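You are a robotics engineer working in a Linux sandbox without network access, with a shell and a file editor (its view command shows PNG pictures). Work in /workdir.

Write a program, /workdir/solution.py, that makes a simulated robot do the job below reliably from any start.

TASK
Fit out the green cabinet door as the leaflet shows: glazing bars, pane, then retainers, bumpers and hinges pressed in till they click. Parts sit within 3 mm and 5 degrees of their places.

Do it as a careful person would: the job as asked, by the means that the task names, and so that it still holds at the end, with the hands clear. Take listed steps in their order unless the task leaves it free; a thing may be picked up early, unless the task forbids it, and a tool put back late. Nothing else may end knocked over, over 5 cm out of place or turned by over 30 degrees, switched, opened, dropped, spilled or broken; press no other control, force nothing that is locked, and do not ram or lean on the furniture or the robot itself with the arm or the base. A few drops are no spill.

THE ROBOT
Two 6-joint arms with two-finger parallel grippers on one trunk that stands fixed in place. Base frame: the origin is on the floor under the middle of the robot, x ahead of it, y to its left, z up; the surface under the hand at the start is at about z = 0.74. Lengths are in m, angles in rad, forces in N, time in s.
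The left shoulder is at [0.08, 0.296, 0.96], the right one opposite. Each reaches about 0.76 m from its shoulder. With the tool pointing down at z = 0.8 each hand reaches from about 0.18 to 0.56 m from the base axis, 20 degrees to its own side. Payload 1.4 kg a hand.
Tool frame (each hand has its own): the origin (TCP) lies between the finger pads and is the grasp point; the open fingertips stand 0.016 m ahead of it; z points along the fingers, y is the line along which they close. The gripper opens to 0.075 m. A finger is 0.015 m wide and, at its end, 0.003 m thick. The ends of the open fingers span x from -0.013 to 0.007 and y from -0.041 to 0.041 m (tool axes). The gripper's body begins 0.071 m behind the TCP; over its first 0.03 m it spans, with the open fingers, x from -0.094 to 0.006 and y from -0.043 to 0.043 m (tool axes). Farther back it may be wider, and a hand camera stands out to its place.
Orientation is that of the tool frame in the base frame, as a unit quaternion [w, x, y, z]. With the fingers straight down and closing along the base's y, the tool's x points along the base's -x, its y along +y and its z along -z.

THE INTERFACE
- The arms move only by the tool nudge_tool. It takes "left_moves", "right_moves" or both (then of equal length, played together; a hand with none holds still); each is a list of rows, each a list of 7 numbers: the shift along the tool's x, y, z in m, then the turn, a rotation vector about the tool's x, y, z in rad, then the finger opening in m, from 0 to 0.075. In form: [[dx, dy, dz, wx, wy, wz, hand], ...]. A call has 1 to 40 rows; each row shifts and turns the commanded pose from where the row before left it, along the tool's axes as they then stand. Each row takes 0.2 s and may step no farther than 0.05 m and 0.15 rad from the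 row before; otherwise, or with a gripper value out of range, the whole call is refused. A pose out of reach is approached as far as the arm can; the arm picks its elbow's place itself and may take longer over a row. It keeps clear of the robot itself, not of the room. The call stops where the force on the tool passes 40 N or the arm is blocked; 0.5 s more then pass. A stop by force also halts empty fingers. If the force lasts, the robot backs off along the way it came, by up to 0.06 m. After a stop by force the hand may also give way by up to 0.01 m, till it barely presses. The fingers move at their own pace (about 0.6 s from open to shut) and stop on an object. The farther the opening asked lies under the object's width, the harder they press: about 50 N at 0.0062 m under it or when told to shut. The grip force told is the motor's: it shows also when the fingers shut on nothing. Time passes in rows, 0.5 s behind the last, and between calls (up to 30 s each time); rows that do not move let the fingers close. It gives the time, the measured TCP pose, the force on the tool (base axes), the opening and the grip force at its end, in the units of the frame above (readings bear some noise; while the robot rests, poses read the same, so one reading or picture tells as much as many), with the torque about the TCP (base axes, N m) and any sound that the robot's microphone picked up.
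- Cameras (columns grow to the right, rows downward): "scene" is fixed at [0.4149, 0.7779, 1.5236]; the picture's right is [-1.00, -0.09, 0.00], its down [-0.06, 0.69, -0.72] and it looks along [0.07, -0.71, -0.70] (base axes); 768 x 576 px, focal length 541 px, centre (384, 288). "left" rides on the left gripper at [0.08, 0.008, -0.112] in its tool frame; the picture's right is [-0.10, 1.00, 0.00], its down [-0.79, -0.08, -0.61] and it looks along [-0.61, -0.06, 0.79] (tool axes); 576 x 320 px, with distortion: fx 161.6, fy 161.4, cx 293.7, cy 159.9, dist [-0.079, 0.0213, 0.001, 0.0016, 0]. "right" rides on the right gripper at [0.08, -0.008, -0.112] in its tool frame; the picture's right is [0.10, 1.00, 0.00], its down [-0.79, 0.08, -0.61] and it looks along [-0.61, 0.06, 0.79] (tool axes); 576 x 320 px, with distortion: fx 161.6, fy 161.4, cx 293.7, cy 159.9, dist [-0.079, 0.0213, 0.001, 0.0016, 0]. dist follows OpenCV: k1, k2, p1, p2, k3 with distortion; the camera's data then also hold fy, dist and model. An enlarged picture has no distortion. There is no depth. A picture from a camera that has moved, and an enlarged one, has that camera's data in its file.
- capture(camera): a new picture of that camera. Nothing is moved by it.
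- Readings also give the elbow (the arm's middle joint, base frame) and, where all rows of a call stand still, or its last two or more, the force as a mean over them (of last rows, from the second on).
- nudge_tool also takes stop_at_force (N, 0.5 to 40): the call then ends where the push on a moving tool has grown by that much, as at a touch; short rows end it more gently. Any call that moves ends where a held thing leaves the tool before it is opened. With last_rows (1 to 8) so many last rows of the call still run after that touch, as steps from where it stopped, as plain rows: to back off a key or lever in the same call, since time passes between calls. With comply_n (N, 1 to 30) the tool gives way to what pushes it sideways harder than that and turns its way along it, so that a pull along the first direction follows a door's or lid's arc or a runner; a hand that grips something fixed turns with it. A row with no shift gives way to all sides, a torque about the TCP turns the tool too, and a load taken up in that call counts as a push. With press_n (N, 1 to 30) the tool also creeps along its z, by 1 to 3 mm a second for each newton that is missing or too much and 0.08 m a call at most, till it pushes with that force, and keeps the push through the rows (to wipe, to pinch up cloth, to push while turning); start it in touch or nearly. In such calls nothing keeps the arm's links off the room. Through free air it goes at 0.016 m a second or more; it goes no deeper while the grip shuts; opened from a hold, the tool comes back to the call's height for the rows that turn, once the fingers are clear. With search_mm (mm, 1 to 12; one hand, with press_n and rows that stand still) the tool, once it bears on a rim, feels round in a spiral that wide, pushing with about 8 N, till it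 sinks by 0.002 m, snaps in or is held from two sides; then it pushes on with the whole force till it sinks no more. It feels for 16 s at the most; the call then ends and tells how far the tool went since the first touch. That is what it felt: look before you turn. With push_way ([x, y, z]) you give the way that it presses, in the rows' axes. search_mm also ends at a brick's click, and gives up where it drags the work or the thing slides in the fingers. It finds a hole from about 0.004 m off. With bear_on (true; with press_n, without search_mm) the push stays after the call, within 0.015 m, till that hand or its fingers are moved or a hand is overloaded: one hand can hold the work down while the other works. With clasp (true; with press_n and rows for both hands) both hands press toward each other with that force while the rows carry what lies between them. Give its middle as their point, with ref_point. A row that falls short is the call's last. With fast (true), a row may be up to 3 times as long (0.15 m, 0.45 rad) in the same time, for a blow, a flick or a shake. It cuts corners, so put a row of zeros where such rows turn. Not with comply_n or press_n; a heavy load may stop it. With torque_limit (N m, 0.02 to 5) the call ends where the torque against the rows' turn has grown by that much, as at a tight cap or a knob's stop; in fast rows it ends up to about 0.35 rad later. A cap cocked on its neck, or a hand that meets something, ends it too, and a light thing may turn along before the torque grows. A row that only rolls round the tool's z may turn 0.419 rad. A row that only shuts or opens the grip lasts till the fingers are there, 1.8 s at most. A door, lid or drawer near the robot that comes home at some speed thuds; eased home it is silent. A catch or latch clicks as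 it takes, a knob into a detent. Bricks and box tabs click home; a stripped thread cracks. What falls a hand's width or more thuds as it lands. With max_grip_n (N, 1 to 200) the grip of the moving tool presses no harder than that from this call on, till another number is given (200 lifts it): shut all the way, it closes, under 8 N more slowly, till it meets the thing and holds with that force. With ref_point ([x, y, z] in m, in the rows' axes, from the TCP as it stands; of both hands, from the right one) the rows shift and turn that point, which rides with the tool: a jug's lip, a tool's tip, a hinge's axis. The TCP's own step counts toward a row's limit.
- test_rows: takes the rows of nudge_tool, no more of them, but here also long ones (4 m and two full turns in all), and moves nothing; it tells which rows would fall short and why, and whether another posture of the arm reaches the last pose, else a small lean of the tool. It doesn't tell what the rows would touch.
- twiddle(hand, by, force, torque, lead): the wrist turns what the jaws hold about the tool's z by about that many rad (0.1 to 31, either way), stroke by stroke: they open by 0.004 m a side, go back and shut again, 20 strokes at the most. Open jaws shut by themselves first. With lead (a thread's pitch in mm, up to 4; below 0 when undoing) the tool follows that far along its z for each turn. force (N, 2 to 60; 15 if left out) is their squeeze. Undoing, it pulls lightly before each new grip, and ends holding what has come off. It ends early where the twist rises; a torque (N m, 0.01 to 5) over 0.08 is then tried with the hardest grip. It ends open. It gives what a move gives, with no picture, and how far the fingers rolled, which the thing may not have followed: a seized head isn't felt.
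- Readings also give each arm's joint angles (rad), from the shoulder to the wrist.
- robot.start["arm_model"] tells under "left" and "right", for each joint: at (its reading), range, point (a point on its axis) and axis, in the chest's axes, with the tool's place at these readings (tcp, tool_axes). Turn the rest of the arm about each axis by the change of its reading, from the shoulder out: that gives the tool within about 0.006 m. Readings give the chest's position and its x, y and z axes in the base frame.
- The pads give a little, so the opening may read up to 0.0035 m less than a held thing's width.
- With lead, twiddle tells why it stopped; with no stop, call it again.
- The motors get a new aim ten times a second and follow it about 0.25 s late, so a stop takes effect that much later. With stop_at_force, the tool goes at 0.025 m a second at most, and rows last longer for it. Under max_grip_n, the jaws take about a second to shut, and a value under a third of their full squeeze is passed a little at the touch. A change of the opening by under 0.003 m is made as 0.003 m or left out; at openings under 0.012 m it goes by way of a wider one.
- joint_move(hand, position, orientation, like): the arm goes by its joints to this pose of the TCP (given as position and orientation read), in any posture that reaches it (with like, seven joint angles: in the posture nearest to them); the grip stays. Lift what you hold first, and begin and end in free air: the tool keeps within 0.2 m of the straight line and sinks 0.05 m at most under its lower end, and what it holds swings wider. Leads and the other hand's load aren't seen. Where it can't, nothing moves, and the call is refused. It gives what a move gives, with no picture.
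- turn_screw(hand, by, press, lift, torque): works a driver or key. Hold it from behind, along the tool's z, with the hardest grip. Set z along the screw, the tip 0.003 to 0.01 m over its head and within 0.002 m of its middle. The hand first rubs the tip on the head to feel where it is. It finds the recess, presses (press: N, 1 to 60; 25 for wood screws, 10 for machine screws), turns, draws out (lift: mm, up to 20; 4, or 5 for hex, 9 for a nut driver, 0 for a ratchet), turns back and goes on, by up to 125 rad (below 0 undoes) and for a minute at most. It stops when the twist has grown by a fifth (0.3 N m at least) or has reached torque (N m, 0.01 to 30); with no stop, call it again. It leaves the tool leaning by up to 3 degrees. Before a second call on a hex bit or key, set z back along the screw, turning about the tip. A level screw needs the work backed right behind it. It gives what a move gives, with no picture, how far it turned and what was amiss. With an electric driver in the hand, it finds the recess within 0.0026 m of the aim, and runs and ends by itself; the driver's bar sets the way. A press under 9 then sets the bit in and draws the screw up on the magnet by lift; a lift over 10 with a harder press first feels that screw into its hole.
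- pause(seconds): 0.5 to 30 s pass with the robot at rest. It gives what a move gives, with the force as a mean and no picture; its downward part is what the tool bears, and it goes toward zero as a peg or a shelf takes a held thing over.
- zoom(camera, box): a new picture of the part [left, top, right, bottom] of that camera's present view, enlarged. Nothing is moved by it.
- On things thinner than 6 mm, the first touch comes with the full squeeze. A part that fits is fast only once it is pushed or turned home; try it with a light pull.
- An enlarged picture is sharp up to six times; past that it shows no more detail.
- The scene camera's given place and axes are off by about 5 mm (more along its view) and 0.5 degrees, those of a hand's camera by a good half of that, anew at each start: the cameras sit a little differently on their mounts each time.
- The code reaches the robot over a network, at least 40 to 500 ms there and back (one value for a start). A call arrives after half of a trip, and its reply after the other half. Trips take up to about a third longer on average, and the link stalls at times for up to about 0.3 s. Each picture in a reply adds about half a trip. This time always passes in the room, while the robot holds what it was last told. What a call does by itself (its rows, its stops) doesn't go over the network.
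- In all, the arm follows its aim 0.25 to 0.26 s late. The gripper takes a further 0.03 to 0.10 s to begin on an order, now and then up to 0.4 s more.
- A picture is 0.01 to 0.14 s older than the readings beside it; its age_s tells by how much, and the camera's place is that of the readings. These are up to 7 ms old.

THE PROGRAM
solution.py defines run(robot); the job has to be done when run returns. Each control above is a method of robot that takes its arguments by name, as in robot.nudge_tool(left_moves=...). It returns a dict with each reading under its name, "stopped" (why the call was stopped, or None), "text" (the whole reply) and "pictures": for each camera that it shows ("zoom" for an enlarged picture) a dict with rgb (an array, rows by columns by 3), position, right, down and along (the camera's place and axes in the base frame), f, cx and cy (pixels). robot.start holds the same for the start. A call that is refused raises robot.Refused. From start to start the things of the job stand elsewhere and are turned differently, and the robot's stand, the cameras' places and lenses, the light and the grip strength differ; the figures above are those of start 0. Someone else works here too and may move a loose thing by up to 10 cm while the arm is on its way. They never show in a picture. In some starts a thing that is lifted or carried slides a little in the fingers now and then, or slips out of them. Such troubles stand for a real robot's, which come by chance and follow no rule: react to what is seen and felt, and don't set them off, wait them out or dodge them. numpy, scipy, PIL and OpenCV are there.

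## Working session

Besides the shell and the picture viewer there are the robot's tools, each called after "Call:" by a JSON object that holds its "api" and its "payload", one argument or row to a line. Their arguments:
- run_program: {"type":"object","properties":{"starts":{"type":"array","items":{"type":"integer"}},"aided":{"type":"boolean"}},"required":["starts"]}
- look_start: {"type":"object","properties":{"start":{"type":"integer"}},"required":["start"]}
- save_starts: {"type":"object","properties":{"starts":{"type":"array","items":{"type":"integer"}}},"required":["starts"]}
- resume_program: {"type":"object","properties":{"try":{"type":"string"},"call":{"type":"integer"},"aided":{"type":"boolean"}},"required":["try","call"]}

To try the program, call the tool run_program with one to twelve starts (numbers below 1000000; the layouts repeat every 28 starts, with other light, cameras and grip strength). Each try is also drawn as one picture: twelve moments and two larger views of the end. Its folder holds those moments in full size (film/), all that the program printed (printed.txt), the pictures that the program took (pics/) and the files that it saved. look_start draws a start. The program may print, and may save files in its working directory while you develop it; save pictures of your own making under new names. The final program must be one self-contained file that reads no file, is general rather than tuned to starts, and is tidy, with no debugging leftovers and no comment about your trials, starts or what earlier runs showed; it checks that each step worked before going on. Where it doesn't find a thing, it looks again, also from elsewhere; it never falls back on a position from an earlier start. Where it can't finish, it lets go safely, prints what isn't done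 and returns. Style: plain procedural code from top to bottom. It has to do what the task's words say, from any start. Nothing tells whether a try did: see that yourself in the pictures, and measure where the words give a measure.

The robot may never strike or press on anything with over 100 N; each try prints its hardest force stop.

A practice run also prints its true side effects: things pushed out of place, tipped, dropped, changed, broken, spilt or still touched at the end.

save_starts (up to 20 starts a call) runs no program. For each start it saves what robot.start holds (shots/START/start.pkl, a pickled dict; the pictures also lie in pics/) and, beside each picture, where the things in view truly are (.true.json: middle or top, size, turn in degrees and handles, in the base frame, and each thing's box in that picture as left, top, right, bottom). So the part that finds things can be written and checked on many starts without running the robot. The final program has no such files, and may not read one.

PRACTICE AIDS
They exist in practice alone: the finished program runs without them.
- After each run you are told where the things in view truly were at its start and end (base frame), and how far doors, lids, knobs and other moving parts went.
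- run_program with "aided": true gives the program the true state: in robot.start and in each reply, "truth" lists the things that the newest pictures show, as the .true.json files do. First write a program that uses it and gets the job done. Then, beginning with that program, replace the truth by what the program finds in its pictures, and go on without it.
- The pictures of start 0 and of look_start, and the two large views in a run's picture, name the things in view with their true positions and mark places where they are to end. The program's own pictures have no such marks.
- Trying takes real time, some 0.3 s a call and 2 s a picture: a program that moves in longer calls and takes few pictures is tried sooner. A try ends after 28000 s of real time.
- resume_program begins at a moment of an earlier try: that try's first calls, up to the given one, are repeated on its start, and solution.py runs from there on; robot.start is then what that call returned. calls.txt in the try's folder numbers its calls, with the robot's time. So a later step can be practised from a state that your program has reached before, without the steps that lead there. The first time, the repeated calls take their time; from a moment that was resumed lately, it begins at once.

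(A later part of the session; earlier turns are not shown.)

```bash
cd /workdir; cat src/f_pick.py
```

```text
# ---------------------------------------------------------------- finding and picking up

def part_kind(name, shape, colour, level, rest, yaws, proof, grip, leeway, width, opening, wobble, slides):
    """level: the height of its coloured face; rest: the height at which it waits; proof: the share of its edges that
    must show; grip: where the fingertips go, give or take the leeway; wobble: by how much it may roll, pitch and yaw
    as it is gripped; slides: how it may sink and pitch in the fingers later on."""
    return dict(name=name, shape=shape, colour=colour, level=level * MM, rest=rest * MM, yaws=np.radians(yaws),
                proof=proof, grip=np.array(grip) * MM, leeway=np.array(leeway) * MM, width=width * MM,
                opening=opening * MM, wobble=np.array(wobble) * 1e-3, slides=np.array(slides) * [MM, 1],
                corners=np.vstack([solid['corners'] for solid in shape]), leans=(29, 18, 8),
                may_sink=0.003 if colour == GREEN else np.inf)


BAR_SLIDES = [(drop, pitch) for drop in (0, 5) for pitch in (0, 0.12, 0.25)]
KINDS = {kind['name']: kind for kind in (
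    part_kind('long bar', LONG_BAR, GREEN, level=12, rest=0, yaws=range(0, 180, 3), proof=0.56, grip=(-70, 0, 2),
              leeway=(5, 2.5, 2.5), width=14, opening=23, wobble=(8, 6, 8), slides=BAR_SLIDES),
    part_kind('short bar', SHORT_BAR, GREEN, level=12, rest=0, yaws=range(0, 180, 4), proof=0.45, grip=(-30, 0, 2),
              leeway=(5, 2.5, 2.5), width=14, opening=23, wobble=(8, 6, 8), slides=BAR_SLIDES),
    part_kind('pane', PANE, BLUE, level=4, rest=0, yaws=range(0, 180, 10), proof=0.8, grip=(0, 0, 9),
              leeway=(4, 2.5, 3.5), width=3, opening=24, wobble=(8, 6, 8), slides=[(d, 0) for d in range(0, 24, 4)]),
    part_kind('retainer', RETAINER, WHITE, level=20, rest=6, yaws=[0], proof=0.3, grip=(-2.3, 0, 14),
              leeway=(3.3, 2.5, 2.5), width=14, opening=21, wobble=(80, 30, 0.1), slides=[(0, 0), (4, 0)]),
    part_kind('bumper', BUMPER, GREY, level=24, rest=6, yaws=[0], proof=0.3, grip=(-2.3, 0, 13.5),
              leeway=(3.3, 2.5, 2.5), width=16, opening=24, wobble=(60, 30, 0.1), slides=[(0, 0), (4, 0)]),
    part_kind('hinge', HINGE, METAL, level=13.5, rest=0, yaws=range(0, 360, 12), proof=0.3, grip=(4, 0, 36),
              leeway=(4, 2.5, 6), width=18, opening=30, wobble=(10, 10, 10), slides=[(d, 0) for d in range(0, 48, 6)]),
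    part_kind('toppled hinge', TOPPLED_HINGE, WHITE, level=27, rest=0, yaws=range(-100, 70, 8), proof=0.3,
              grip=(16, 0, 19), leeway=(4, 3, 4), width=65, opening=75, wobble=(10, 10, 10), slides=[(0, 0)]))}
CARRY = 0.1   # how high a part is lifted
CLEAR = 0.16  # the height of the fingertips at which an empty hand may travel
SURVEY_VIEWS = ((0.38, 0.3, 0.97, 0, 8), (0.48, 0.3, 0.97, 0, 18), (0.52, 0.38, 0.97, 10, 22), (0.3, 0.26, 0.97, 0, 0),
                (0.44, 0.16, 0.98, -20, 15), (0.3, 0.02, 0.96, -20, 6))


def rolled(kind, turns):
    """A kind of bar after some quarter turns about its length."""
    turn = pose(rot([turns * np.pi / 2, 0, 0]), [0, 0, 6 + turns % 2]) @ flat(0, 0, -6)
    return dict(kind, shape=[box(*apply(turn, solid['corners'][[0, -1]] / MM).T, GREEN) for solid in kind['shape']])


def surroundings(hand, fitted):
    """The gripper, the door and the parts fitted to it, as the camera sees them."""
    T = inv(camera(hand))
    return own_bodies(hand) + [(DOOR, T)] + [(shape, T @ place) for shape, place in fitted]


def over_door(place):
    return abs(place[0, 3]) < 0.13 and abs(place[1, 3]) < 0.18


def facing(hand, kind, place):
    """The same place of a part, with its x as near to the arm's own direction as its symmetry allows."""
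    yaw, out = yaw_of(place), outward(hand, place[:3, 3])
    if len(kind['yaws']) == 1:
        yaw = out
    elif kind['colour'] in (GREEN, BLUE) and np.cos(yaw - out) < 0:
        yaw += np.pi
    return flat(*place[:3, 3], yaw)


def sight_part(hand, kind, guess, pictures, fitted, reaches, steps=()):
    """The fit of a resting part near the guess, with its pose in the door's frame."""
    eye = camera(hand)
    spread = [0.008, 0.008, 0.002, 0.005, 0.005, 0.1 if len(kind['yaws']) > 1 else 1e-4]
    riders = [(BLOCK_TOP, np.eye(4))] if kind['rest'] and not over_door(guess) else []
    others = surroundings(hand, fitted)
    fit = match(pictures, kind['shape'], inv(eye) @ guess, spread, others, reaches, riders)
    if fit['weakest'] < kind['proof'] + 0.1:
        fit = search(pictures, kind['shape'], fit, inv(eye) @ guess, spread, others, reaches, steps, riders)
    log('  part', round(fit['share'], 2), fit['count'], (eye @ fit['pose'])[:3, 3] * 1e3, between(guess, eye @ fit['pose']) * 1e3, round(fit['weakest'], 2))  #D
    return dict(fit, pose=eye @ fit['pose'])


def survey(hand, kind, fitted, floor):
    """The fits of all loose parts of this kind that the camera sees on the table, or on the door if floor is raised."""
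    height, width = hand['lens']['rgb'].shape[:2]
    picture = snap(hand, [width / 4, 0, 3 * width / 4, height / 2])
    found = []
    for place, score in candidates(picture, camera(hand), kind['shape'], kind['colour'], floor + kind['level'],
                                   kind['yaws'], own_bodies(hand), 0.002, 6):
        loose = all(np.linalg.norm((place - other)[:2, 3]) > 0.025 for _, other in fitted)
        log('  cand', kind['name'], place[:2, 3] * 1e3, round(np.degrees(yaw_of(place))), round(score, 2)) if 'top' in kind['name'] or floor else None  #D
        if score > 0.5 and loose and over_door(place) == (floor > 0):
            fit = sight_part(hand, kind, raised(place, floor + kind['rest']), [picture], fitted, (8, 5, 3, 2))
            if (score > 0.7 or score + fit['weakest'] > 1.38) and fit['share'] > 0.65 and fit['count'] >= 10:
                found.append(fit)
    return found


def find(hand, sorts, fitted):
    """Look from view after view for each sort (a kind and a floor) in turn. Gives the kind and the place of
    the clearest loose bar or the nearest loose fitting; after mishaps, of another."""
    views = [from_base(hand, *view) for view in SURVEY_VIEWS]
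    for kind, floor in sorts:
        for view in views:
            if solve(hand, view) is None:
                continue
            travel(hand, view)
            found = survey(hand, kind, fitted, floor)
            if kind['colour'] == GREEN:
                found.sort(key=lambda fit: -fit['weakest'])
            else:
                found.sort(key=lambda fit: np.linalg.norm(fit['pose'][:2, 3] - foot_of(hand)))
            if found:
                return kind, facing(hand, kind, found[hand['mishaps'] // 2 % len(found)]['pose'])
    raise Trouble('no %s was found' % sorts[0][0]['name'])


def turns_of(hand, kind, place, fitted):
    """By how many quarter turns a bar lies rolled, as told by where its laps show from its left and right."""
    shares, yaw = np.zeros(4), outward(hand, place[:3, 3])
    for aside in (0.07, -0.07):
        over = apply(flat(*place[:3, 3], yaw), [0, aside, 0.13])
        travel(hand, drawn_in(hand, leaning(over, yaw, np.radians(15))))
        pictures = [close_up(hand, apply(place, kind['corners'] * [0.5, 1, 1]), 4)]
        for turns in range(4):
            shares[turns] += sight_part(hand, rolled(kind, turns), place, pictures, fitted, (20, 12, 8, 5, 3))['share']
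        log('TURNS', kind['name'], shares * 100, pictures[0]['n'], true_part(kind['name'], place[:3, 3])); pickle.dump((kind['name'], place, fitted), open('my/%04d.turn' % pictures[0]['n'], 'wb'))  #D
    return int(shares.argmax())


def grasp_of(kind, place, tilt):
    return place @ leaning(kind['grip'], 0, tilt)


def choose_tilt(hand, kind, places, least):
    """The least lean of the tool with which the arm reaches the part at all these places, or None."""
    for tilt in np.radians(range(least, 70)):
        grasps = [raised(grasp_of(kind, place, tilt), height) for place in places for height in (0, CARRY)]
        if min((grasp @ hand['mount'])[2, 3] for grasp in grasps) < 0.02:
            break
        if all(solve(hand, grasp, hand['at'], BENT) is not None for grasp in grasps):
            return tilt
    return None


def choose_grasp(hand, kind, place, target, leans):
    """A grip that serves at both places, or None. Near the robot's body the gripper has no room:
    it then takes a round part from the side, and a bar farther out."""
    place = facing(hand, kind, place)
    ways = [(kind, place)]
    if len(kind['yaws']) == 1:
        ways += [(kind, place @ flat(0, 0, 0, hand['side'] * turn)) for turn in (0.25, 0.5, 0.75, 1)]
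    elif kind['colour'] == GREEN:
        ways += [(dict(kind, grip=kind['grip'] + [0.05, 0, 0]), place)]
    for least in leans:
        for kind, place in ways:
            tilt = choose_tilt(hand, kind, [place, target], least)
            approach = [place @ flat(-0.015, 0, height) for height in (CARRY, -0.01)]
            if tilt is not None and has_room(hand, [grasp_of(kind, spot, tilt) for spot in approach]):
                return kind, place, tilt
    return None


def sight_held(hand, pictures, fitted):
    """Correct the hand's idea of how the part sits in its fingers. A large change needs strong evidence."""
    held = hand['held']
    others = surroundings(dict(hand, held=None), fitted)
    kind, guess = held['kind'], inv(hand['mount']) @ held['grasped']
    shape = [solid for solid in kind['shape'] if solid['look'] != GLASS]
    pivot, wobble = kind['grip'] + 0.005 * UP, kind['wobble']
    tight = spread_about(pivot, [0.001, 0.0007, 0.0005, *wobble])
    fit = slid = match(pictures, shape, guess, tight, others, (10, 6, 3, 2))
    if fit['share'] < 0.85:
        loose = spread_about(pivot, [0.003, 0.001, 0.003, *wobble + [0, 0.05 * (kind['colour'] != BLUE), 0]])
        starts = [tipped(guess, pivot, -drop * UP, [0, pitch, 0]) for drop, pitch in kind['slides']]
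        slid = best_of(match(pictures, shape, start, loose, others, (20, 12, 8, 5, 3, 2)) for start in starts)
    log('  held', round(fit['share'], 2), fit['count'], between(guess, fit['pose']) * 1e3, 'slid', round(slid['share'], 2), slid['count'], between(guess, slid['pose']) * 1e3)  #D
    needed = max(fit['share'] + 0.1, np.clip(2 * fit['share'], 0.4, 0.85))
    if slid['share'] > needed and slid['count'] > 1.1 * fit['count'] + 5:
        log('SLID', kind['name'], between(guess, slid['pose']) * 1e3)  #D
        held['pose'] = held['grasped'] = hand['mount'] @ slid['pose']
        if between(guess, slid['pose'])[2] < -kind['may_sink']:
            raise Trouble('the %s has slid too far in the fingers' % kind['name'])
    elif fit['share'] > 0.4:
        held['pose'] = hand['mount'] @ fit['pose']


def held_pose(hand):
    return tool(hand) @ hand['held']['pose']


def holding_at(hand, place):
    """The tool's pose that puts the held part at this place."""
    return place @ inv(hand['held']['pose'])


def check_hold(hand):
    kind = hand['held']['kind']
    if not 0.7 * kind['width'] - 0.001 < hand['width'] < kind['width'] + 0.002:
        hand['held'] = None
        raise Trouble('the %s is not in the fingers' % kind['name'])


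def carry(hand, target):
    """Take the held part over a place. The wide pane goes by a spot nearer the robot, to have room to turn."""
    source = hand['held']['source']
    if hand['held']['kind']['name'] == 'pane' and source[0, 3] > -0.03:
        travel(hand, holding_at(hand, flat(-0.04, source[1, 3], CARRY, yaw_of(source))))
    goal = drawn_in(hand, holding_at(hand, raised(target, CARRY)))
    if held_pose(hand)[:3, 2] @ target[:3, 2] < 0.9:
        glide(hand, goal, 0.02)
    else:
        travel(hand, goal)
    check_hold(hand)


def look_again(hand, kind, place, tilt, height, fitted):
    """Hover over a resting part and tell its place anew."""
    hover(hand, raised(grasp_of(kind, place, tilt), height))
    if over_door(place):
        sight_door(hand, fitted, [whole_view(hand)])
    pictures = [close_up(hand, apply(place, kind['corners']), 12)]
    steps = np.diag([0.008, 0.005, 0.004, 0, 0, 0])[[2, 0, 1]] * (0.5 if height < 0.02 else 1)
    fit = sight_part(hand, kind, place, pictures, fitted, (20, 12, 8, 5, 3)[height < 0.02:], steps)
    if fit['weakest'] < kind['proof']:
        raise Trouble('the %s is no longer where it was' % kind['name'])
    return flat(*fit['pose'][:3, 3], yaw_of(fit['pose']))


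def take_hold(hand, kind, place, target, fitted):
    """Close in on a resting part, looking twice on the way, and grip it."""
    choice = choose_grasp(hand, kind, place, target, kind['leans'])
    if choice is None:
        raise Trouble('the %s is out of reach' % kind['name'])
    kind, place, tilt = choice
    log('PICK', hand['name'], kind['name'], place[:3, 3] * 1e3, 'yaw', round(np.degrees(yaw_of(place))), 'tilt', round(np.degrees(tilt)))  #D
    if hand['grip'] != kind['opening']:
        set_grip(hand, kind['opening'])
    travel(hand, raised(grasp_of(kind, place, tilt), CARRY))
    place = look_again(hand, kind, place, tilt, 0.055 if kind['name'] == 'hinge' else 0.035, fitted)
    allowance = np.zeros(3)
    for height, ease in ((0.007, 1), (0.012, 1), (0.012, 1.15), (0.012, 1.4)):
        place = look_again(hand, kind, place, tilt, height, fitted)
        come_down(hand, grasp_of(kind, place @ flat(*allowance), tilt), FINGERTIP, 0.006, 0.0005)
        miss = apply(inv(place) @ tool(hand), FINGERTIP) - kind['grip']
        log('  grasp miss', miss * 1e3)  #D
        if (np.abs(miss) < ease * kind['leeway']).all():
            break
        allowance = np.clip(allowance - 0.5 * miss, -0.003, 0.003)
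    else:
        raise Trouble('the fingers would not settle round the %s' % kind['name'])
    local = inv(tool(hand)) @ place
    set_grip(hand, 0.0)
    log('  width', hand['width'], hand['reply'][hand['name'] + '_grip_force'], local[:3, 3] * 1e3)  #D
    pitch = np.arctan2(local[0, 2], local[2, 2])
    local = pose(rot([0, pitch, 0]), local[:3, 3] * [1, 0, 1])
    hand['held'] = dict(kind=kind, pose=local, grasped=local, source=place, allowance=np.array([-0.0007, 0]))
    check_hold(hand)
    return grasp_of(kind, place, tilt)


def pick(hand, kind, place, target, fitted):
    """Lift a part from its place, in a grip with which it can be set on the target."""
    grasp = take_hold(hand, kind, place, target, fitted)
    glide(hand, raised(grasp, 0.03))
    glide(hand, raised(grasp, CARRY), 0.02)
    check_hold(hand)
    corners = apply(held_pose(hand), kind['corners'])
    sight_held(hand, [close_up(hand, np.r_[corners, corners - 0.6 * kind['slides'][-1, 0] * UP], 12)], fitted)
    log('  up', apply(held_pose(hand), centre_of(kind)) * 1e3, round(np.degrees(lean_of(held_pose(hand)))), 'truth', true_part(kind['name'], held_pose(hand)[:3, 3]))  #D
    if held_pose(hand)[2, 3] < CARRY - 0.01:
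        rise(hand, CARRY - held_pose(hand)[2, 3])
```

```bash
cd /workdir; cat src/g_fit.py src/h_run.py; cat dev/e25.py dev/e26.py dev/e27.py; cat dev/build.py
```

```text
# ---------------------------------------------------------------- fitting

def misfit(hand, target, points):
    """How far these points of the held part are from their places, along the target's axes."""
    return apply(inv(target) @ held_pose(hand), points) - points


def look_over(hand, target, fitted):
    """Correct the hand's pose by the door, and the held part's pose by what shows of it."""
    check_hold(hand)
    corners = hand['held']['kind']['corners']
    near = np.clip(corners, [-1, -0.035, 0], [0.03, 0.035, 1])
    points = np.r_[apply(held_pose(hand), near), apply(raised(target, 0.012), near)]
    pictures = [whole_view(hand), close_up(hand, points, 6)]
    sight_door(hand, fitted, pictures)
    sight_held(hand, pictures[1:], fitted)
    log('  at', between(target, held_pose(hand)) * 1e3, 'truth', true_part(hand['held']['kind']['name'], held_pose(hand)[:3, 3]), 'est', apply(held_pose(hand), centre_of(hand['held']['kind'])) * 1e3, round(np.degrees(lean_of(held_pose(hand)))))  #D


def watch(hand, target, points, fitted):
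    """The misfit of these points by a new picture."""
    sight_door(hand, fitted, [whole_view(hand)], (0.002, 0.008), (5, 3, 2))
    return misfit(hand, target, points)


def push(hand, target, point, force):
    """The load with which a point of the held part pushes with a force, along the target's axes."""
    return load_for(hand, apply(hand['held']['pose'], point), target[:3, :3] @ force)


def lean(hand, place, load):
    """Ease the held part toward a place against what it touches."""
    q = reach(hand, holding_at(hand, place))
    aim = q + load + (DEAD_BAND + BACKLASH) * np.clip((q - links(hand)) / 0.002, -1, 1)
    if not play(hand, np.linspace(hand['aim'], aim, 7)[1:]):
        raise Trouble('the %s arm was stopped' % hand['name'])
    check_hold(hand)


def land(hand, place, point, fitted, target, above=0.016):
    """Hover over a place, look, and set this point of the held part down on it."""
    hover(hand, holding_at(hand, raised(place, above)))
    look_over(hand, target, fitted)
    come_down(hand, holding_at(hand, place), apply(hand['held']['pose'], point), above - 0.004, 0.004)


def work_in(hand, target, fitted, point, depth, weight, spots, stance):
    """Rub a point of the held part to and fro under a light weight, from spot to spot, till it has sunk to the depth.

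    stance gives the part's place and any further load for the point's height and the number of the rub.
    """
    free = np.abs(spots).max(0) > 0
    spots, spot, way, grade, gentle, level = list(np.array(spots) * MM), None, np.zeros(2), 0, 0.75, np.inf
    for rub in range(20):
        off = watch(hand, target, point, fitted)
        log('  work', grade * way, off * 1e3, true_part(hand['held']['kind']['name'], held_pose(hand)[:3, 3]))  #D
        aside = np.linalg.norm(off[:2] * free)
        if hand['clicked'] or off[2] < depth or aside > 0.01:
            return hand['clicked'] or aside < 0.004
        ahead = 0 if spot is None else way @ (spot - off[:2])
        if off[2] < level - 0.0015:
            grade = 0
        elif ahead > 0 and grade < 1.9:
            grade = max(grade + 0.25, gentle)
        elif spots:
            spot = -MM * unit(off[:2] * free) if spot is None else spots.pop(0)
            gentle *= 0.6 if ahead < -0.002 else 1
            way, grade = unit((spot - off[:2]) * free), gentle
        else:
            break
        level = off[2]
        place, load = stance(max(level - 0.002, 0), rub if grade else 0)
        lean(hand, place, load + push(hand, target, point, weight * np.r_[grade * way, -1 + 0.6 * max(grade - 1, 0)]))
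    return False


def seat_bar(hand, target, fitted):
    """Near end first: slide it into its notch and draw it against the rebate, then swing the far end into its own."""
    kind = hand['held']['kind']
    far, middle = np.array([kind['corners'][:, 0].max(), 0, 0]), np.zeros(3)
    near, spots, on_top = -far, [(0, 2), (0, -2.5), (0, 4), (0, -4)], kind['name'] == 'short bar'

    def lying(x, near_height, far_height):
        return tipped(target, near, [x, 0, near_height], [0, (near_height - far_height) / (2 * far[0]), 0])

    def near_down(height, rub):
        return lying(-0.001, height, 0.026), push(hand, target, near, [-0.8, 0, 0])

    def far_down(height, rub):
        if on_top and height < 0.0115:
            return lying(0, 0.012 - height, height), push(hand, target, near, [3 * (-1) ** rub * (rub > 0), 0, -1.3])
        return lying(0, 0, height), push(hand, target, near, [-0.7, 0, -2.2])

    land(hand, lying(0.0028, 0.012, 0.026), near, fitted, target)
    if not work_in(hand, target, fitted, near, 0.003, 2.2, spots, near_down):
        return False
    for draw in (2, 3.5, 5):
        if misfit(hand, target, near)[0] > 0.0018:
            lean(hand, lying(0, 0, 0.026), push(hand, target, near, [-draw, 0, -1]))
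            watch(hand, target, near, fitted)
            log('  draw', misfit(hand, target, near) * 1e3)  #D
    if misfit(hand, target, near)[0] > 0.004:
        return False
    if not work_in(hand, target, fitted, far, 0.0085 if on_top else 0.003, 0.1 / far[0], spots, far_down):
        return False
    if on_top:
        # The bar now lies level on the long one: shake it in its play till their laps meet.
        for x, y in ((0, 0), (3, 3), (-3, -3), (3, -3), (-3, 3), (4.5, 4.5), (-4.5, -4.5), (4.5, -4.5), (-4.5, 4.5)):
            if misfit(hand, target, middle)[2] > 0.003:
                lean(hand, raised(target, 0.002), push(hand, target, middle, [x, y, -2.2]))
                watch(hand, target, middle, fitted)
                log('  shake', x, y, *misfit(hand, target, np.array([near, far])) * 1e3, true_part('bar', target[:3, 3]))  #D
    else:
        # The short bars come down tipped, which shifts their laps outward: leave this bar on the far side of its play.
        lean(hand, target, push(hand, target, kind['grip'], -UP) + push(hand, target, middle, [0, 2.5, 0]))
    lean(hand, target, push(hand, target, kind['grip'], -3 * UP))
    off = watch(hand, target, np.array([near, far, kind['grip']]), fitted)
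    log('  seated', *off * 1e3, true_part('bar', target[:3, 3]))  #D
    return off[:2, 2].max() < 0.004 and off[2, 2] < 0.0026


def seat_pane(hand, target, fitted):
    """One corner first: draw it into the rebate's corner, then lower the rest."""
    corners = np.array([[-129, 79, 0], [-129, -79, 0], [129, 79, 0], [129, -79, 0]]) * MM
    inward, tip = np.array([-1, 1, 0]), np.array([-0.04, -0.025, 0])
    land(hand, tipped(target, corners[0], -0.004 * inward, tip), corners[0], fitted, target, 0.025)
    log('  landed', *misfit(hand, target, corners) * 1e3)  #D
    for force in (0.9, 1.7, 2.4):
        load = push(hand, target, corners[0], force * inward - 1.1 * UP)
        lean(hand, tipped(target, corners[0], 0.001 * inward, tip), load)
        log('  drawn', *misfit(hand, target, corners) * 1e3)  #D
    for turn in (0, 0.015, -0.015, 0):
        load = push(hand, target, corners[0], (2 if turn else 1) * inward) + push(hand, target, np.zeros(3), -2.6 * UP)
        lean(hand, tipped(target, corners[0], 0.001 * inward, [0, 0, turn]), load)
        log('  level', *misfit(hand, target, corners) * 1e3)  #D
    lean(hand, target, push(hand, target, np.zeros(3), -2.6 * UP))
    off = watch(hand, target, corners, fitted)
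    log('  seen', *off * 1e3, true_part('pane', target[:3, 3]))  #D
    return off[:, 2].max() < 0.0035


def seat_peg(hand, target, fitted):
    """Lower a retainer, bumper or hinge into its hole, as far as it goes freely."""
    foot, rim = np.zeros(3), TOP * MM - target[2, 3]
    spots = [(2.5, 0), (-2.5, 0), (0, 2), (0, -2), (4.5, 0), (-4.5, 0)]

    def upright(height, rub):
        return target @ flat(0, 0, height, 0.025 * np.sin(rub * np.pi / 2)), 0

    held = hand['held']
    land(hand, target @ flat(*held['allowance'], rim), foot, fitted, target, 0.012)
    held['allowance'] = np.clip(held['allowance'] - 0.5 * misfit(hand, target, foot)[:2], -0.003, 0.003)
    return work_in(hand, target, fitted, foot, rim / 2, 2, spots, upright)


def pulse(hand, q, point):
    """From the angles q, press a point of the tool down in short pulses of growing force until something clicks."""
    load = load_for(hand, point, -UP)
    per_newton = gap(chain(hand, q)[0], chain(hand, q + load)[0])
    step = min(0.042 / np.linalg.norm(per_newton[:3]), 0.13 / np.linalg.norm(per_newton[3:]))
    for force in (16, 23, 30, 37, 44, 51):
        if hand['clicked']:
            return
        # A soft arm that bears hard for long counts as blocked, so the harder pulses are the quicker ones.
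        fast = force > 25
        ramp = np.linspace(1, force, int(force / step / (3 if fast else 1)) + 2)
        if not play(hand, [q + load * f for f in np.r_[ramp, ramp[::-1]]], fast):
            reset_aim(hand, q)
        log('  press', round(force), len(ramp), gap(tool_at(hand, q), tool(hand)) * 1e3, hand['width'], true_part(DBG.get('part', 'x'), tool(hand)[:3, 3]))  #D
        if hand['held']:
            check_hold(hand)


def press_home(hand, target, fitted):
    """Press the held part into its hole."""
    off = watch(hand, target, np.zeros(3), fitted)
    point = apply(hand['held']['pose'], hand['held']['kind']['grip'][2] * UP)
    pulse(hand, reach(hand, raised(tool(hand), -off[2])), point)


def press_top(hand, kind, target, fitted):
    """Press on top of a part that stands in its hole, with the tips of the shut fingers."""
    head = kind['corners'][kind['corners'][:, 2] == kind['corners'][:, 2].max()]
    kind = dict(kind, grip=head.mean(0) + [-0.0015, 0, 0.0025])
    target = facing(hand, kind, target)
    tilt = choose_tilt(hand, kind, [target], 29)
    if tilt is None:
        raise Trouble('the %s is out of reach' % kind['name'])
    goal = grasp_of(kind, target, tilt)
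    set_grip(hand, 0.0)
    travel(hand, raised(goal, CARRY))
    for _ in range(4):
        hover(hand, raised(goal, 0.012))
        sight_door(hand, fitted, [whole_view(hand)])
        come_down(hand, goal, FINGERTIP, 0.008, 0.004)
        sight_door(hand, fitted, [whole_view(hand)], (0.002, 0.008), (5, 3, 2))
        miss = apply(inv(target) @ tool(hand), FINGERTIP) - kind['grip']
        log('  top', kind['name'], round(np.degrees(tilt)), miss * 1e3); close_up(hand, apply(target, head), 12)  #D
        if np.linalg.norm(miss[:2]) < 0.0025:
            pulse(hand, links(hand), FINGERTIP)
            break
    rise(hand, 0.035)


def let_go(hand):
    """Take the load off, open the fingers and rise clear."""
    opening = hand['held']['kind']['opening'] if hand['held'] else max(hand['grip'], 0.03)
    play(hand, [hand['q']])
    hand['held'] = None
    set_grip(hand, opening)
    if abs(tool(hand)[2, 1]) > 0.5:
        # One finger of a rolled hand lies under the part, and has to be drawn out lengthwise.
        glide(hand, tool(hand) @ flat(0, 0, -0.03), 0.004)
    rise(hand, 0.035)


def put_back(hand):
    """Return the held part to where it was taken from."""
    source = hand['held']['source']
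    rise(hand, max(CARRY - held_pose(hand)[2, 3], 0.01))
    carry(hand, source)
    hover(hand, holding_at(hand, raised(source, 0.02)))
    come_down(hand, holding_at(hand, source), FINGERTIP, 0.014, 0.002)
    let_go(hand)


def shows_in_place(hand, kind, target, fitted):
    pictures = [whole_view(hand), close_up(hand, apply(target, kind['corners']), 12)]
    sight_door(hand, fitted + [(kind['shape'], target)], pictures)
    spread = [0.001, 0.001, 0.0005, 0.003, 0.003, 0.01 if len(kind['yaws']) > 1 else 1e-4]
    fit = match(pictures[1:], kind['shape'], inv(camera(hand)) @ target, spread, surroundings(hand, fitted), (5, 3, 2))
    off = between(target, camera(hand) @ fit['pose'])
    log('INSPECT', kind['name'], round(fit['share'], 2), round(fit['weakest'], 2), fit['count'], off * 1e3, true_part(kind['name'], target[:3, 3]))  #D
    return fit['share'] > 0.45 and np.linalg.norm(off[:3]) < 0.003


# ---------------------------------------------------------------- the job

STAGE = flat(-0.105, 0.07, TOP * MM)  # a spot on the door's near rail that both hands reach
ASIDE = flat(-0.185, 0, 0, -np.pi / 2)  # a spot on the table before the door, where a bar can be gripped anew
RAIL = flat(-0.105, 0.147, TOP * MM, -0.12)  # a spot on the end rail, where a bar juts out and can be rolled
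NEAR = flat(-0.165, 0.305, 0, -np.pi / 2)  # a spot so near the left arm that its fingers can point backward there


def take_turn(hands, name):
    """One hand works at a time, while the other waits at its side."""
    park(hands['right' if name == 'left' else 'left'])
    return hands[name]


def set_down(hand, kind, place, spot, fitted):
    """Move a part to a spot from which it can be taken on."""
    pick(hand, kind, place, spot, fitted)
    carry(hand, spot)
    land(hand, spot, np.zeros(3), fitted, spot, 0.012)
    lean(hand, spot, push(hand, np.eye(4), kind['grip'], -UP))
    log('  set', between(spot, held_pose(hand)) * 1e3, hand['reply'][hand['name'] + '_wrist_force']); whole_view(hand)  #D
    let_go(hand)
    whole_view(hand); log('STAGED', spot[:3, 3] * 1e3, true_part(kind['name'], spot[:3, 3]))  #D
    rise(hand, 0.06)
    return spot


def roll_back(hand, kind, place, turns, fitted):
    """Undo a quarter turn of a bar: set it on its edge, past the tipping point, then take it to the table."""
    kind = dict(kind, grip=np.array([-58, 0, 3]) * MM, opening=0.03, proof=0.2, may_sink=np.inf)
    on_edge = tipped(RAIL, np.array([0, 0.007, 0]), 0, [np.radians(-63), 0, 0])
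    set_down(hand, rolled(kind, turns), place, on_edge, fitted)
    return set_down(hand, rolled(kind, turns - 1), RAIL @ flat(0, 0.013, 0), ASIDE, fitted)


def fetch_bar(hand, kind, target, fitted):
    """Find a loose bar, and see that it lies the right way up where the hand can take it to the target."""
    _, place = find(hand, [(rolled(kind, turns), 0) for turns in (0, 1, 3, 2)], fitted)
    for _ in range(7):
        turns = turns_of(hand, kind, place, fitted) if hand['wary'] else 0
        if turns:
            place = roll_back(hand, kind, place, turns, fitted)
        elif choose_grasp(hand, kind, place, target, kind['leans'][:1]) is None:
            return set_down(hand, kind, place, ASIDE, fitted)
        else:
            return place
    raise Trouble('the %s does not lie the right way up' % kind['name'])


def fetch_hinge(hand, fitted):
    """Find a loose hinge. One that has toppled is brought near by its flange, then taken by its arm with the fingers
    pointing backward, and swung upright."""
    kind, place = find(hand, [(KINDS[name], floor) for floor in (0, TOP * MM)
                                  for name in ('hinge', 'toppled hinge')], fitted)
    if kind['name'] == 'hinge':
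        return place
    set_down(hand, kind, place, NEAR, fitted)
    kind = dict(kind, grip=np.array([55, 0, 11]) * MM, leeway=np.array([5, 4, 3]) * MM, width=0.018, opening=0.034,
                leans=(-30, -25))
    set_down(hand, kind, NEAR, STAGE @ inv(TOPPLED), fitted)
    return STAGE


def fetch(hand, kind, target, fitted):
    """The place of a loose part that rests ready to be picked up."""
    if kind['colour'] == GREEN:
        return fetch_bar(hand, kind, target, fitted)
    if kind['name'] == 'hinge':
        return fetch_hinge(hand, fitted)
    return find(hand, [(kind, 0)], fitted)[1]


def stand_clear(hands):
    """Empty the hands and bring them up to a safe height. A part that is not yet fast goes back where it was."""
    for hand in hands.values():
        if hand['held'] and not hand['clicked']:
            put_back(hand)
        elif hand['grip'] == 0:
            let_go(hand)
        height = apply(tool(hand), FINGERTIP)[2]
        if height < CLEAR - 0.015:
            rise(hand, CLEAR - height)


def put_in(hand, kind, place, target, fitted):
    """Take a part from its place and set it in the door, pressing home those that click."""
    seat = {GREEN: seat_bar, BLUE: seat_pane}.get(kind['colour'], seat_peg)
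    target = facing(hand, kind, target)
    if place is None:
        place = fetch(hand, kind, target, fitted)
    pick(hand, kind, place, target, fitted)
    carry(hand, target)
    checkpoint('carried%d' % len(fitted), *DBG['hands'].values(), target, fitted)  #D
    for _ in range(8 if seat is seat_peg else 4):
        if seat(hand, target, fitted) or hand['clicked']:
            break
        log('AGAIN')  #D
    else:
        raise Trouble('the %s would not go in' % kind['name'])
    if seat is seat_peg:
        press_home(hand, target, fitted)
    let_go(hand)
    if not shows_in_place(hand, kind, target, fitted) and not hand['clicked']:
        raise Trouble('the %s does not show in its place' % kind['name'])


def fit_part(hands, name, kind, target, fitted):
    """Put a part in and make it fast, trying again after a mishap. False if it is in but has not clicked."""
    for hand in hands.values():
        hand.update(clicked=False, mishaps=0)
    staged, placed, presses = None, False, 0
    DBG['part'] = kind['name']  #D
    for _ in range(10):
        try:
            stand_clear(hands)
            fast = any(hand['clicked'] for hand in hands.values()) or placed and kind['colour'] in (GREEN, BLUE)
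            if fast or presses == 3:
                log('DONE', kind['name'], true_part(kind['name'], target[:3, 3]))  #D
                fitted.append((kind['shape'], target))
                checkpoint('done%d' % len(fitted), hands['left'], hands['right'], fitted)  #D
                return fast
            if placed:
                log('PRESS AGAIN')  #D
                presses += 1
                press_top(take_turn(hands, 'left' if target[1, 3] > 0.05 else 'right'), kind, target, fitted)
            elif name == 'right' and kind['name'] == 'hinge' and staged is None:
                left = take_turn(hands, 'left')
                staged = set_down(left, kind, fetch(left, kind, STAGE, fitted), STAGE, fitted)
            else:
                put_in(take_turn(hands, name), kind, staged, target, fitted)
                placed = True
        except Trouble as trouble:
            log('TROUBLE', trouble, [true_part(kind['name'], np.array(t['centre']) - [0.535, -0.05, 0.74]) for t in DBG.get('truth', []) if kind['name'].split()[-1] in t['name']])  #D
            print('Trying again: %s.' % trouble)
            staged = None
            for hand in hands.values():
                hand.update(mishaps=hand['mishaps'] + 1, wary=True)
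    raise Trouble('the %s could not be fitted' % kind['name'])


STEPS = ([('left', 'long bar', flat(0, 0, NOTCH * MM, -np.pi / 2))]
         + [('left', 'short bar', flat(0, y * MM, NOTCH * MM)) for y in SHORT_BARS]
         + [('right', 'pane', flat(0, 0, LEDGE * MM, np.pi / 2))]
         + [('left', 'retainer', flat(x * MM, y * MM, 0.012)) for x, y in RETAINER_HOLES]
         + [('left', 'bumper', flat(x * MM, y * MM, 0.0115)) for x, y in BUMPER_HOLES]
         + [(name, 'hinge', flat(x * MM, y * MM, 0.010)) for name, (x, y) in zip(('right', 'left'), CUPS)])


def run(robot):
    hands = {name: make_hand(robot, name) for name in ('left', 'right')}
    DBG['hands'] = hands  #D
    fitted = []
    try:
        for name in ('right', 'left'):
            get_bearings(take_turn(hands, name))
        for name, part, target in STEPS:
            if not fit_part(hands, name, KINDS[part], target, fitted):
                print('Not done: a %s is in its hole but did not click.' % part)
        log('FINISHED')  #D
    except (Trouble, robot.Refused) as trouble:
        log('CRASH', __import__('traceback').format_exc()[-400:])  #D
        print('Stopped: %s. Not done: %s.' % (trouble, ', '.join(part for _, part, _ in STEPS[len(fitted):])))
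    try:
        stand_clear(hands)
        for hand in hands.values():
            park(hand)
    except (Trouble, robot.Refused) as trouble:
        print('The hands are not parked: %s.' % trouble)
def run(robot):
    hands = DBG['hands'] = {name: make_hand(robot, name) for name in ('left', 'right')}
    fitted = []
    hand = take_turn(hands, 'left')
    get_bearings(hand)
    rolls = int(abs(robot.start['left_position'][0]) * 1e4) % 3 + 1
    try:
        for name, part, target in STEPS[:2]:
            fit_part(hands, name, KINDS[part], target, fitted)
        kind = KINDS['short bar']
        home = place = find(hand, [(kind, 0)], fitted)[1]
        for k in range(rolls):
            place = roll_back(hand, kind, place, -k, fitted)
        set_down(hand, rolled(kind, -rolls), place, home, fitted)
        hand['wary'] = True
        log('TEST', rolls)
        name, part, target = STEPS[2]
        fit_part(hands, name, KINDS[part], target, fitted)
    except Exception as t:
        log('CRASH', __import__('traceback').format_exc()[-400:])
def run(robot):
    hands = DBG['hands'] = {name: make_hand(robot, name) for name in ('left', 'right')}
    fitted = []
    hand = take_turn(hands, 'left')
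    get_bearings(hand)
    kind = KINDS['hinge']
    try:
        name, part, target = STEPS[-1]
        hand['mishaps'] = 2 * (int(abs(robot.start['left_position'][0]) * 1e4) % 2)
        place = find(hand, [(kind, 0)], fitted)[1]
        set_grip(hand, 0.0)
        k = dict(kind, grip=np.array([-25, 0, 70]) * MM)
        tilt = choose_tilt(hand, k, [place, place @ flat(0.075, 0, -0.03)], 29)
        travel(hand, raised(grasp_of(k, place, tilt), 0.05))
        glide(hand, grasp_of(k, place, tilt))
        glide(hand, grasp_of(k, place @ flat(0.075, 0, -0.012), tilt))
        set_grip(hand, 0.03)
        rise(hand, 0.1)
        whole_view(hand)
        log('TEST', true_part('hinge', place[:3, 3]))
        checkpoint('toppled', *hands.values(), fitted)
        hand['mishaps'] = 0
        real, first = find, [1]
        globals()['find'] = lambda hand, sorts, fitted: real(hand, sorts[first.pop() if first else 0:], fitted)
        fit_part(hands, name, KINDS['hinge'], target, fitted)
    except Exception as t:
        log('CRASH', __import__('traceback').format_exc()[-400:])

def truth_place(hand, near):
    things = [t for t in DBG['truth'] if 'hinge' in t['name'] and t['tilt'] > 45]
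    t = things[0]
    log('TRUTH', t['centre'], t['yaw'], t['tilt'])
    c = np.array(t['centre']) - [0.535, -0.05, 0.74]
    return flat(c[0], c[1], 0, np.radians(t['yaw'] + 90)) @ flat(-0.0395, 0, 0)
_look, _find, _first = look_again, find, [1]
def look_again(hand, kind, place, tilt, height, fitted):
    if kind['name'] != 'toppled hinge':
        return _look(hand, kind, place, tilt, height, fitted)
    if height > 0.02:
        for h in (0.1, 0.07):
            glide(hand, raised(grasp_of(kind, place, tilt), h))
            p = close_up(hand, apply(place, kind['corners']), 12); log('PIC', p['n'], place[:3, 3] * 1e3, np.degrees(yaw_of(place)))
    hover(hand, raised(grasp_of(kind, place, tilt), height))
    p = close_up(hand, apply(place, kind['corners']), 12); log('PIC', p['n'], place[:3, 3] * 1e3, np.degrees(yaw_of(place)))
    return truth_place(hand, place)
def find2(hand, sorts, fitted):
    if sorts[0][0]['name'] == 'toppled hinge':
        for view in SURVEY_VIEWS[1:3]:
            travel(hand, from_base(hand, *view)); survey(hand, sorts[0][0], fitted, 0)
        return sorts[0][0], truth_place(hand, None)
    return _find(hand, sorts, fitted)
find = find2
import sys, glob, re
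mode = sys.argv[1]
files = sorted(glob.glob('/workdir/src/*.py'))
parts = [open(f).read() for f in files]
if mode == 'final':
    text = ''.join(l for l in ''.join(parts).splitlines(True) if not l.rstrip().endswith('#D'))
    open('/workdir/solution.py', 'w').write(text.rstrip() + '\n')
else:
    text = parts[0] + open('/workdir/dev/dbg.py').read() + ''.join(parts[1:])
    open('/workdir/dev/lib.py', 'w').write(text)
    if mode != 'lib':
        text += ''.join(open(f).read() for f in sys.argv[2:])
        text += '''
_run = run
def run(robot):
    try:
        _run(robot)
    finally:
        flush_pics()
'''
        open('/workdir/solution.py', 'w').write(text)
compile(text, 'solution.py', 'exec')
print(len(text.splitlines()), 'lines')
```

```bash
cd /workdir; cat dev/dbg.py; cat dev/res.sh; cat dev/sum.sh; cat dev/raw.py; cat /tmp/t4.py; ls dev
```

```text
import pickle, time, os
np.set_printoptions(precision=1, suppress=True, linewidth=220)
LOGF = open('log.txt' if os.path.exists('.link') else os.devnull, 'a')
DBG = dict(calls=0, pics=[], clock=0, n=0)
def log(*a):
    print(f"{DBG['calls']}/{DBG['clock']:.0f}s", ' '.join(' '.join(str(k).split(' ')).replace('  ', ' ').replace('  ', ' ').replace('[ ', '[') for k in a), file=LOGF, flush=True)
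def note_reply(hand, reply):
    hand['reply'] = reply
    if 'truth' in reply: DBG['truth'] = reply['truth']
    if 'arm_model' in reply: return
    DBG['calls'] += 1; DBG['clock'] = reply['clock']
    extra = [l for l in reply['text'].split('\n') if not l.startswith(('left_', 'right_', 'chest', 'clock', 'left joints', 'right joints', 'stops so far', 'stopped in'))]
    if extra or reply['stopped']: log('  !!', reply['stopped'], extra)
def note_picture(hand, picture, shot):
    DBG['calls'] += 1
    picture['dbg'] = {}; picture['n'] = DBG['calls']
    os.makedirs('my', exist_ok=True)
    pickle.dump(dict(raw=cv2.imencode('.png', shot['rgb'])[1], f=picture['f'], centre=picture['centre'], hand=dump_hand(hand)), open(f"my/{DBG['calls']:04d}.pkl", 'wb'))
    DBG['pics'].append(picture); flush_pics(8)
def dump_hand(hand):
    d = {k: v for k, v in hand.items() if k not in ('robot', 'reply')}
    d['lens'] = dict(d['lens'], rgb=np.broadcast_to(np.uint8(0), d['lens']['rgb'].shape[:2] + (0,)))
    return d
def draw(picture, k=1.5):
    im = cv2.resize(np.clip(picture['rgb'], 0, 255).astype(np.uint8)[..., ::-1], None, fx=k, fy=k, interpolation=cv2.INTER_CUBIC)
    for d in picture['dbg'].values():
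        for u, v, ok in zip(*d):
            cv2.circle(im, tuple(np.round(((u + .5) * k - .5) * 8).astype(int)), 7, (0, 255, 0) if ok and np.linalg.norm(u - v) < 1.5 else (0, 0, 255), -1, cv2.LINE_AA, 3)
    return im
def flush_pics(keep=0):
    while len(DBG['pics']) > keep:
        p = DBG['pics'].pop(0); cv2.imwrite(f"my/{p['n']:04d}.jpg", draw(p), [cv2.IMWRITE_JPEG_QUALITY, 88])
def load_pic(path):
    d = pickle.load(open(path, 'rb'))
    return dict(rgb=(cv2.imdecode(d['raw'], 1) * d['hand']['gain']).astype(np.float32), f=d['f'], centre=d['centre'], dbg={}), d['hand']


def checkpoint(tag, *state):
    pickle.dump((DBG['calls'], [dump_hand(s) if isinstance(s, dict) and 'robot' in s else s for s in state]), open(f'ck_{tag}.pkl', 'wb'))
    log('CHECKPOINT', tag, DBG['calls'])
def restore(robot, path):
    DBG['calls'], state = pickle.load(open(path, 'rb'))
    for s in state:
        if isinstance(s, dict) and 'mount' in s:
            s['robot'] = robot
            if s['held']: s['held']['kind'] = KINDS[s['held']['kind']['name']]; s['held'].setdefault('grasped', s['held']['pose'])
    return state
def true_part(name, near):
    things = [t for t in DBG.get('truth', []) if name.split()[-1] in t['name']]
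    if not things: return None
    t = min(things, key=lambda t: np.linalg.norm(np.array(t['centre']) - [0.535, -0.05, 0.74] - near))
    return '%.0f %.0f %.0f y%.0f t%.0f' % (*(np.array(t['centre']) - [0.535, -0.05, 0.74]) * 1e3, t['yaw'], t['tilt'])
def find_checkpoint(robot, run):
    import glob
    best = None
    for f in glob.glob(f'/workdir/runs/{run:03d}_start*/ck_*.pkl'):
        for s in pickle.load(open(f, 'rb'))[1]:
            if isinstance(s, dict) and 'mount' in s:
                d = np.abs(np.array(robot.start[s['name'] + '_joint angles'])[JOINTS] - s['q']).max()
                if best is None or d < best[0]: best = (d, f)
                break
    log('restore', best)
    return restore(robot, best[1])
def centre_of(kind):
    c = kind['corners']; return (c.min(0) + c.max(0)) / 2
def lean_of(T):
    return np.arccos(np.clip(T[2, 2], -1, 1))


#!/bin/bash
# usage: res.sh RUN MORE   -> solution.py that resumes from a checkpoint of RUN and does MORE further steps
echo "RUN, MORE = $1, $2" > /tmp/par.py; cd /workdir; python3 dev/build.py dev dev/e18.py /tmp/par.py
#!/bin/bash
# usage: sum.sh RUN [pattern]
for d in $(ls -d /workdir/runs/$(printf %03d $1)_* | sort -V); do echo "== $(basename $d) $(tail -1 $d/log.txt | cut -d' ' -f1)"; grep "${2:-DONE\|TROUBLE\|AGAIN\|CRASH\|SLID\|Error\|!! [^N]}" $d/log.txt | cut -c1-${3:-130}; done
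import sys
sys.path.insert(0, '/workdir/dev')
from lib import *
from mont import mont
# usage: raw.py COLS SCALE run/NNNN ...
cols, k = int(sys.argv[1]), float(sys.argv[2]); ims = []
for a in sys.argv[3:]:
    over = a.endswith('o'); r, n = a.rstrip('o').split('/')
    import glob
    r = glob.glob(f'/workdir/runs/{int(r.split("_")[0]):03d}_start{r.split("_")[1]}')[0]
    if over: im = cv2.resize(cv2.imread(f'{r}/my/{int(n):04d}.jpg'), (int(576 * k), int(320 * k)), interpolation=cv2.INTER_AREA)
    else: im = cv2.resize(np.clip(load_pic(f'{r}/my/{int(n):04d}.pkl')[0]['rgb'], 0, 255).astype(np.uint8)[..., ::-1], (int(576 * k), int(320 * k)), interpolation=cv2.INTER_CUBIC)
    cv2.putText(im, a, (4, 14), 0, .45, (0, 255, 255), 1); ims.append(im)
mont(ims, cols, w=int(576 * k), h=int(320 * k))
import sys,glob; sys.path.insert(0,'/workdir/dev')
from lib import *
cases={'050_start59':((141,393,-2),(40,42,46)),'050_start62':((185,380,-17),(43,)),'050_start63':((206,342,29),(42,44))}
SH=[box((0, 12), (-15, 15), (0, 35), VAGUE), box((13, 14.5), (-32.4, 32.4), (15, 36), VAGUE),
    box((14, 79), (-7, 7), (2, 15.7), WOOD), box((26, 79), (-7, 7), (15.7, 16), METAL)] + [box((2.5, 13), (y - 3.5, y + 3.5), (23.5, 30.5), WHITE) for y in (24.5, -24.5)]
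kind=dict(KINDS['toppled hinge'],shape=SH)
tiles=[]
for r,((x,y,a),ns) in cases.items():
    truth=flat(x*MM,y*MM,0,np.radians(a))@flat(-0.0395,0,0)
    for n in ns:
        pic,hand=load_pic('/workdir/runs/%s/my/%04d.pkl'%(r,n))
        out=[]
        for p,s in candidates(pic,camera(hand),SH,METAL,0.016,np.radians(range(-100,70,8)),own_bodies(hand),0.002,6):
            if s<0.45: continue
            f=sight_part(hand,kind,p,[pic],[],(8,5,3,2),np.diag([.008,.005,0,0,0,0])[:2])
            d=between(truth,p); e=between(truth,f['pose'])
            near=np.linalg.norm(d[:2])<0.03
            out.append(('*' if near else '')+'%.2f/%.2f/%.2f/%d'%(s,f['share'],f['weakest'],f['count'])+(' (%.0f %.0f %.0f -> %.0f %.0f %.0f)'%(*d[:2]*1e3,np.degrees(d[5]),*e[:2]*1e3,np.degrees(e[5])) if near else ''))
        print(r,n,out)
        f=sight_part(hand,kind,truth,[pic],[],(8,5,3,2)); print('     from truth', round(f['share'],2), between(truth,f['pose'])*1e3)
        u=project(pic,apply(inv(camera(hand)),np.array([x,y,17])*MM))
        tiles.append(cv2.getRectSubPix(draw(pic,3),(240,240),tuple(map(float,u*3))))
cv2.imwrite('/tmp/m.png',np.hstack(tiles))
again.py
build.py
cal.pkl
cal2.pkl
calls_pics.py
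clicks.py
dbg.py
e1.py
e10.py
e11.py
e12.py
e13.py
e14.py
e15.py
e16.py
e17.py
e18.py
e2.py
e20.py
e21.py
e22.py
e23.py
e24.py
e25.py
e26.py
e27.py
e3.py
e4.py
e5.py
e6.py
e7.py
e8.py
e9.py
ed.py
final_038.py
kin.py
landx.py
lib.py
mont.py
nearx.py
raw.py
res.sh
rubs.py
slides.py
sol_021.py
sol_026.py
sol_027.py
sol_030.py
sol_031.py
sol_033.py
sol_037.py
sum.sh
t1.py
t10.py
t11.py
t12.py
t13.py
t14.py
t15.py
t16.py
t17.py
t18.py
t19.py
t2.py
t21.py
t22.py
t23.py
t3.py
t4.py
t5.py
t6.py
t7.py
t8.py
t9.py
vis.py
```

```bash
cd /workdir; cat dev/e18.py; for d in runs/037_*; do echo $d $(grep "CHECKPOINT done4" $d/log.txt); done; cat dev/clicks.py; cat dev/ed.py
```

```text
def run(robot):
    state = find_checkpoint(robot, RUN)
    hands = DBG['hands'] = dict(left=state[0], right=state[1])
    for hand in hands.values():
        hand.setdefault('mishaps', 0); hand['held'] and hand['held'].setdefault('allowance', np.zeros(2)); hand.setdefault('clicked', False)
    fitted = state[-1]
    if len(state) == 4:
        hand = [h for h in hands.values() if h['held']][0]
        kind, target = hand['held']['kind'], state[2]
        seat = {GREEN: seat_bar, BLUE: seat_pane}.get(kind['colour'], seat_peg)
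        for _ in range(4):
            if seat(hand, target, fitted) or hand['clicked']:
                break
            log('AGAIN')
        if seat is seat_peg:
            press_home(hand, target, fitted)
        let_go(hand)
        shows_in_place(hand, kind, target, fitted)
        fitted.append((kind['shape'], target))
    for name, part, target in STEPS[len(fitted):][:MORE]:
        fit_part(hands, name, KINDS[part], target, fitted)
    stand_clear(hands)
runs/037_start100 311/450s CHECKPOINT done4 311
runs/037_start101 343/517s CHECKPOINT done4 343
runs/037_start102
runs/037_start103 285/402s CHECKPOINT done4 285
runs/037_start112 281/402s CHECKPOINT done4 281
runs/037_start113 284/405s CHECKPOINT done4 284
runs/037_start114 294/506s CHECKPOINT done4 294
runs/037_start115 284/402s CHECKPOINT done4 284
runs/037_start96 277/432s CHECKPOINT done4 277
runs/037_start97 271/399s CHECKPOINT done4 271
runs/037_start98 288/414s CHECKPOINT done4 288
runs/037_start99 266/457s CHECKPOINT done4 266
import re,glob,sys
for r in sys.argv[1].split(','):
  for f in sorted(glob.glob('/workdir/runs/%03d_*/log.txt'%int(r)),key=lambda f:int(f.split('start')[1].split('/')[0])):
    out=[]; cur=''; 
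    for l in open(f):
        if ' press ' in l: cur=cur.rstrip('0123456789')+l.split()[2] if not cur.endswith(('b','F')) else cur+l.split()[2]
        if 'PRESS AGAIN' in l: cur+='+'
        if '!!' in l and 'blocked' in l: cur=cur.rstrip('0123456789')+'b'
        if '!!' in l and 'force on' in l: cur=cur.rstrip('0123456789')+'F'
        if ' DONE' in l:
            if any(k in l for k in ('retainer','bumper','hinge')): out.append((cur or '0').ljust(9))
            cur=''
    print(f[14:25].ljust(12),*out)
def sub(f, a, b):
    f = '/workdir/' + f
    s = open(f).read(); assert s.count(a) == 1, (f, a, s.count(a)); open(f, 'w').write(s.replace(a, b))
def cut(f, start, end, new=''):
    f = '/workdir/' + f
    s = open(f).read(); i = s.index(start); j = s.index(end, i + 1) if end else len(s); open(f, 'w').write(s[:i] + new + s[j:])
B,C,D,E,F,G,H=['src/%s.py'%n for n in ('b_shapes','c_arm','d_see','e_look','f_pick','g_fit','h_run')]
```

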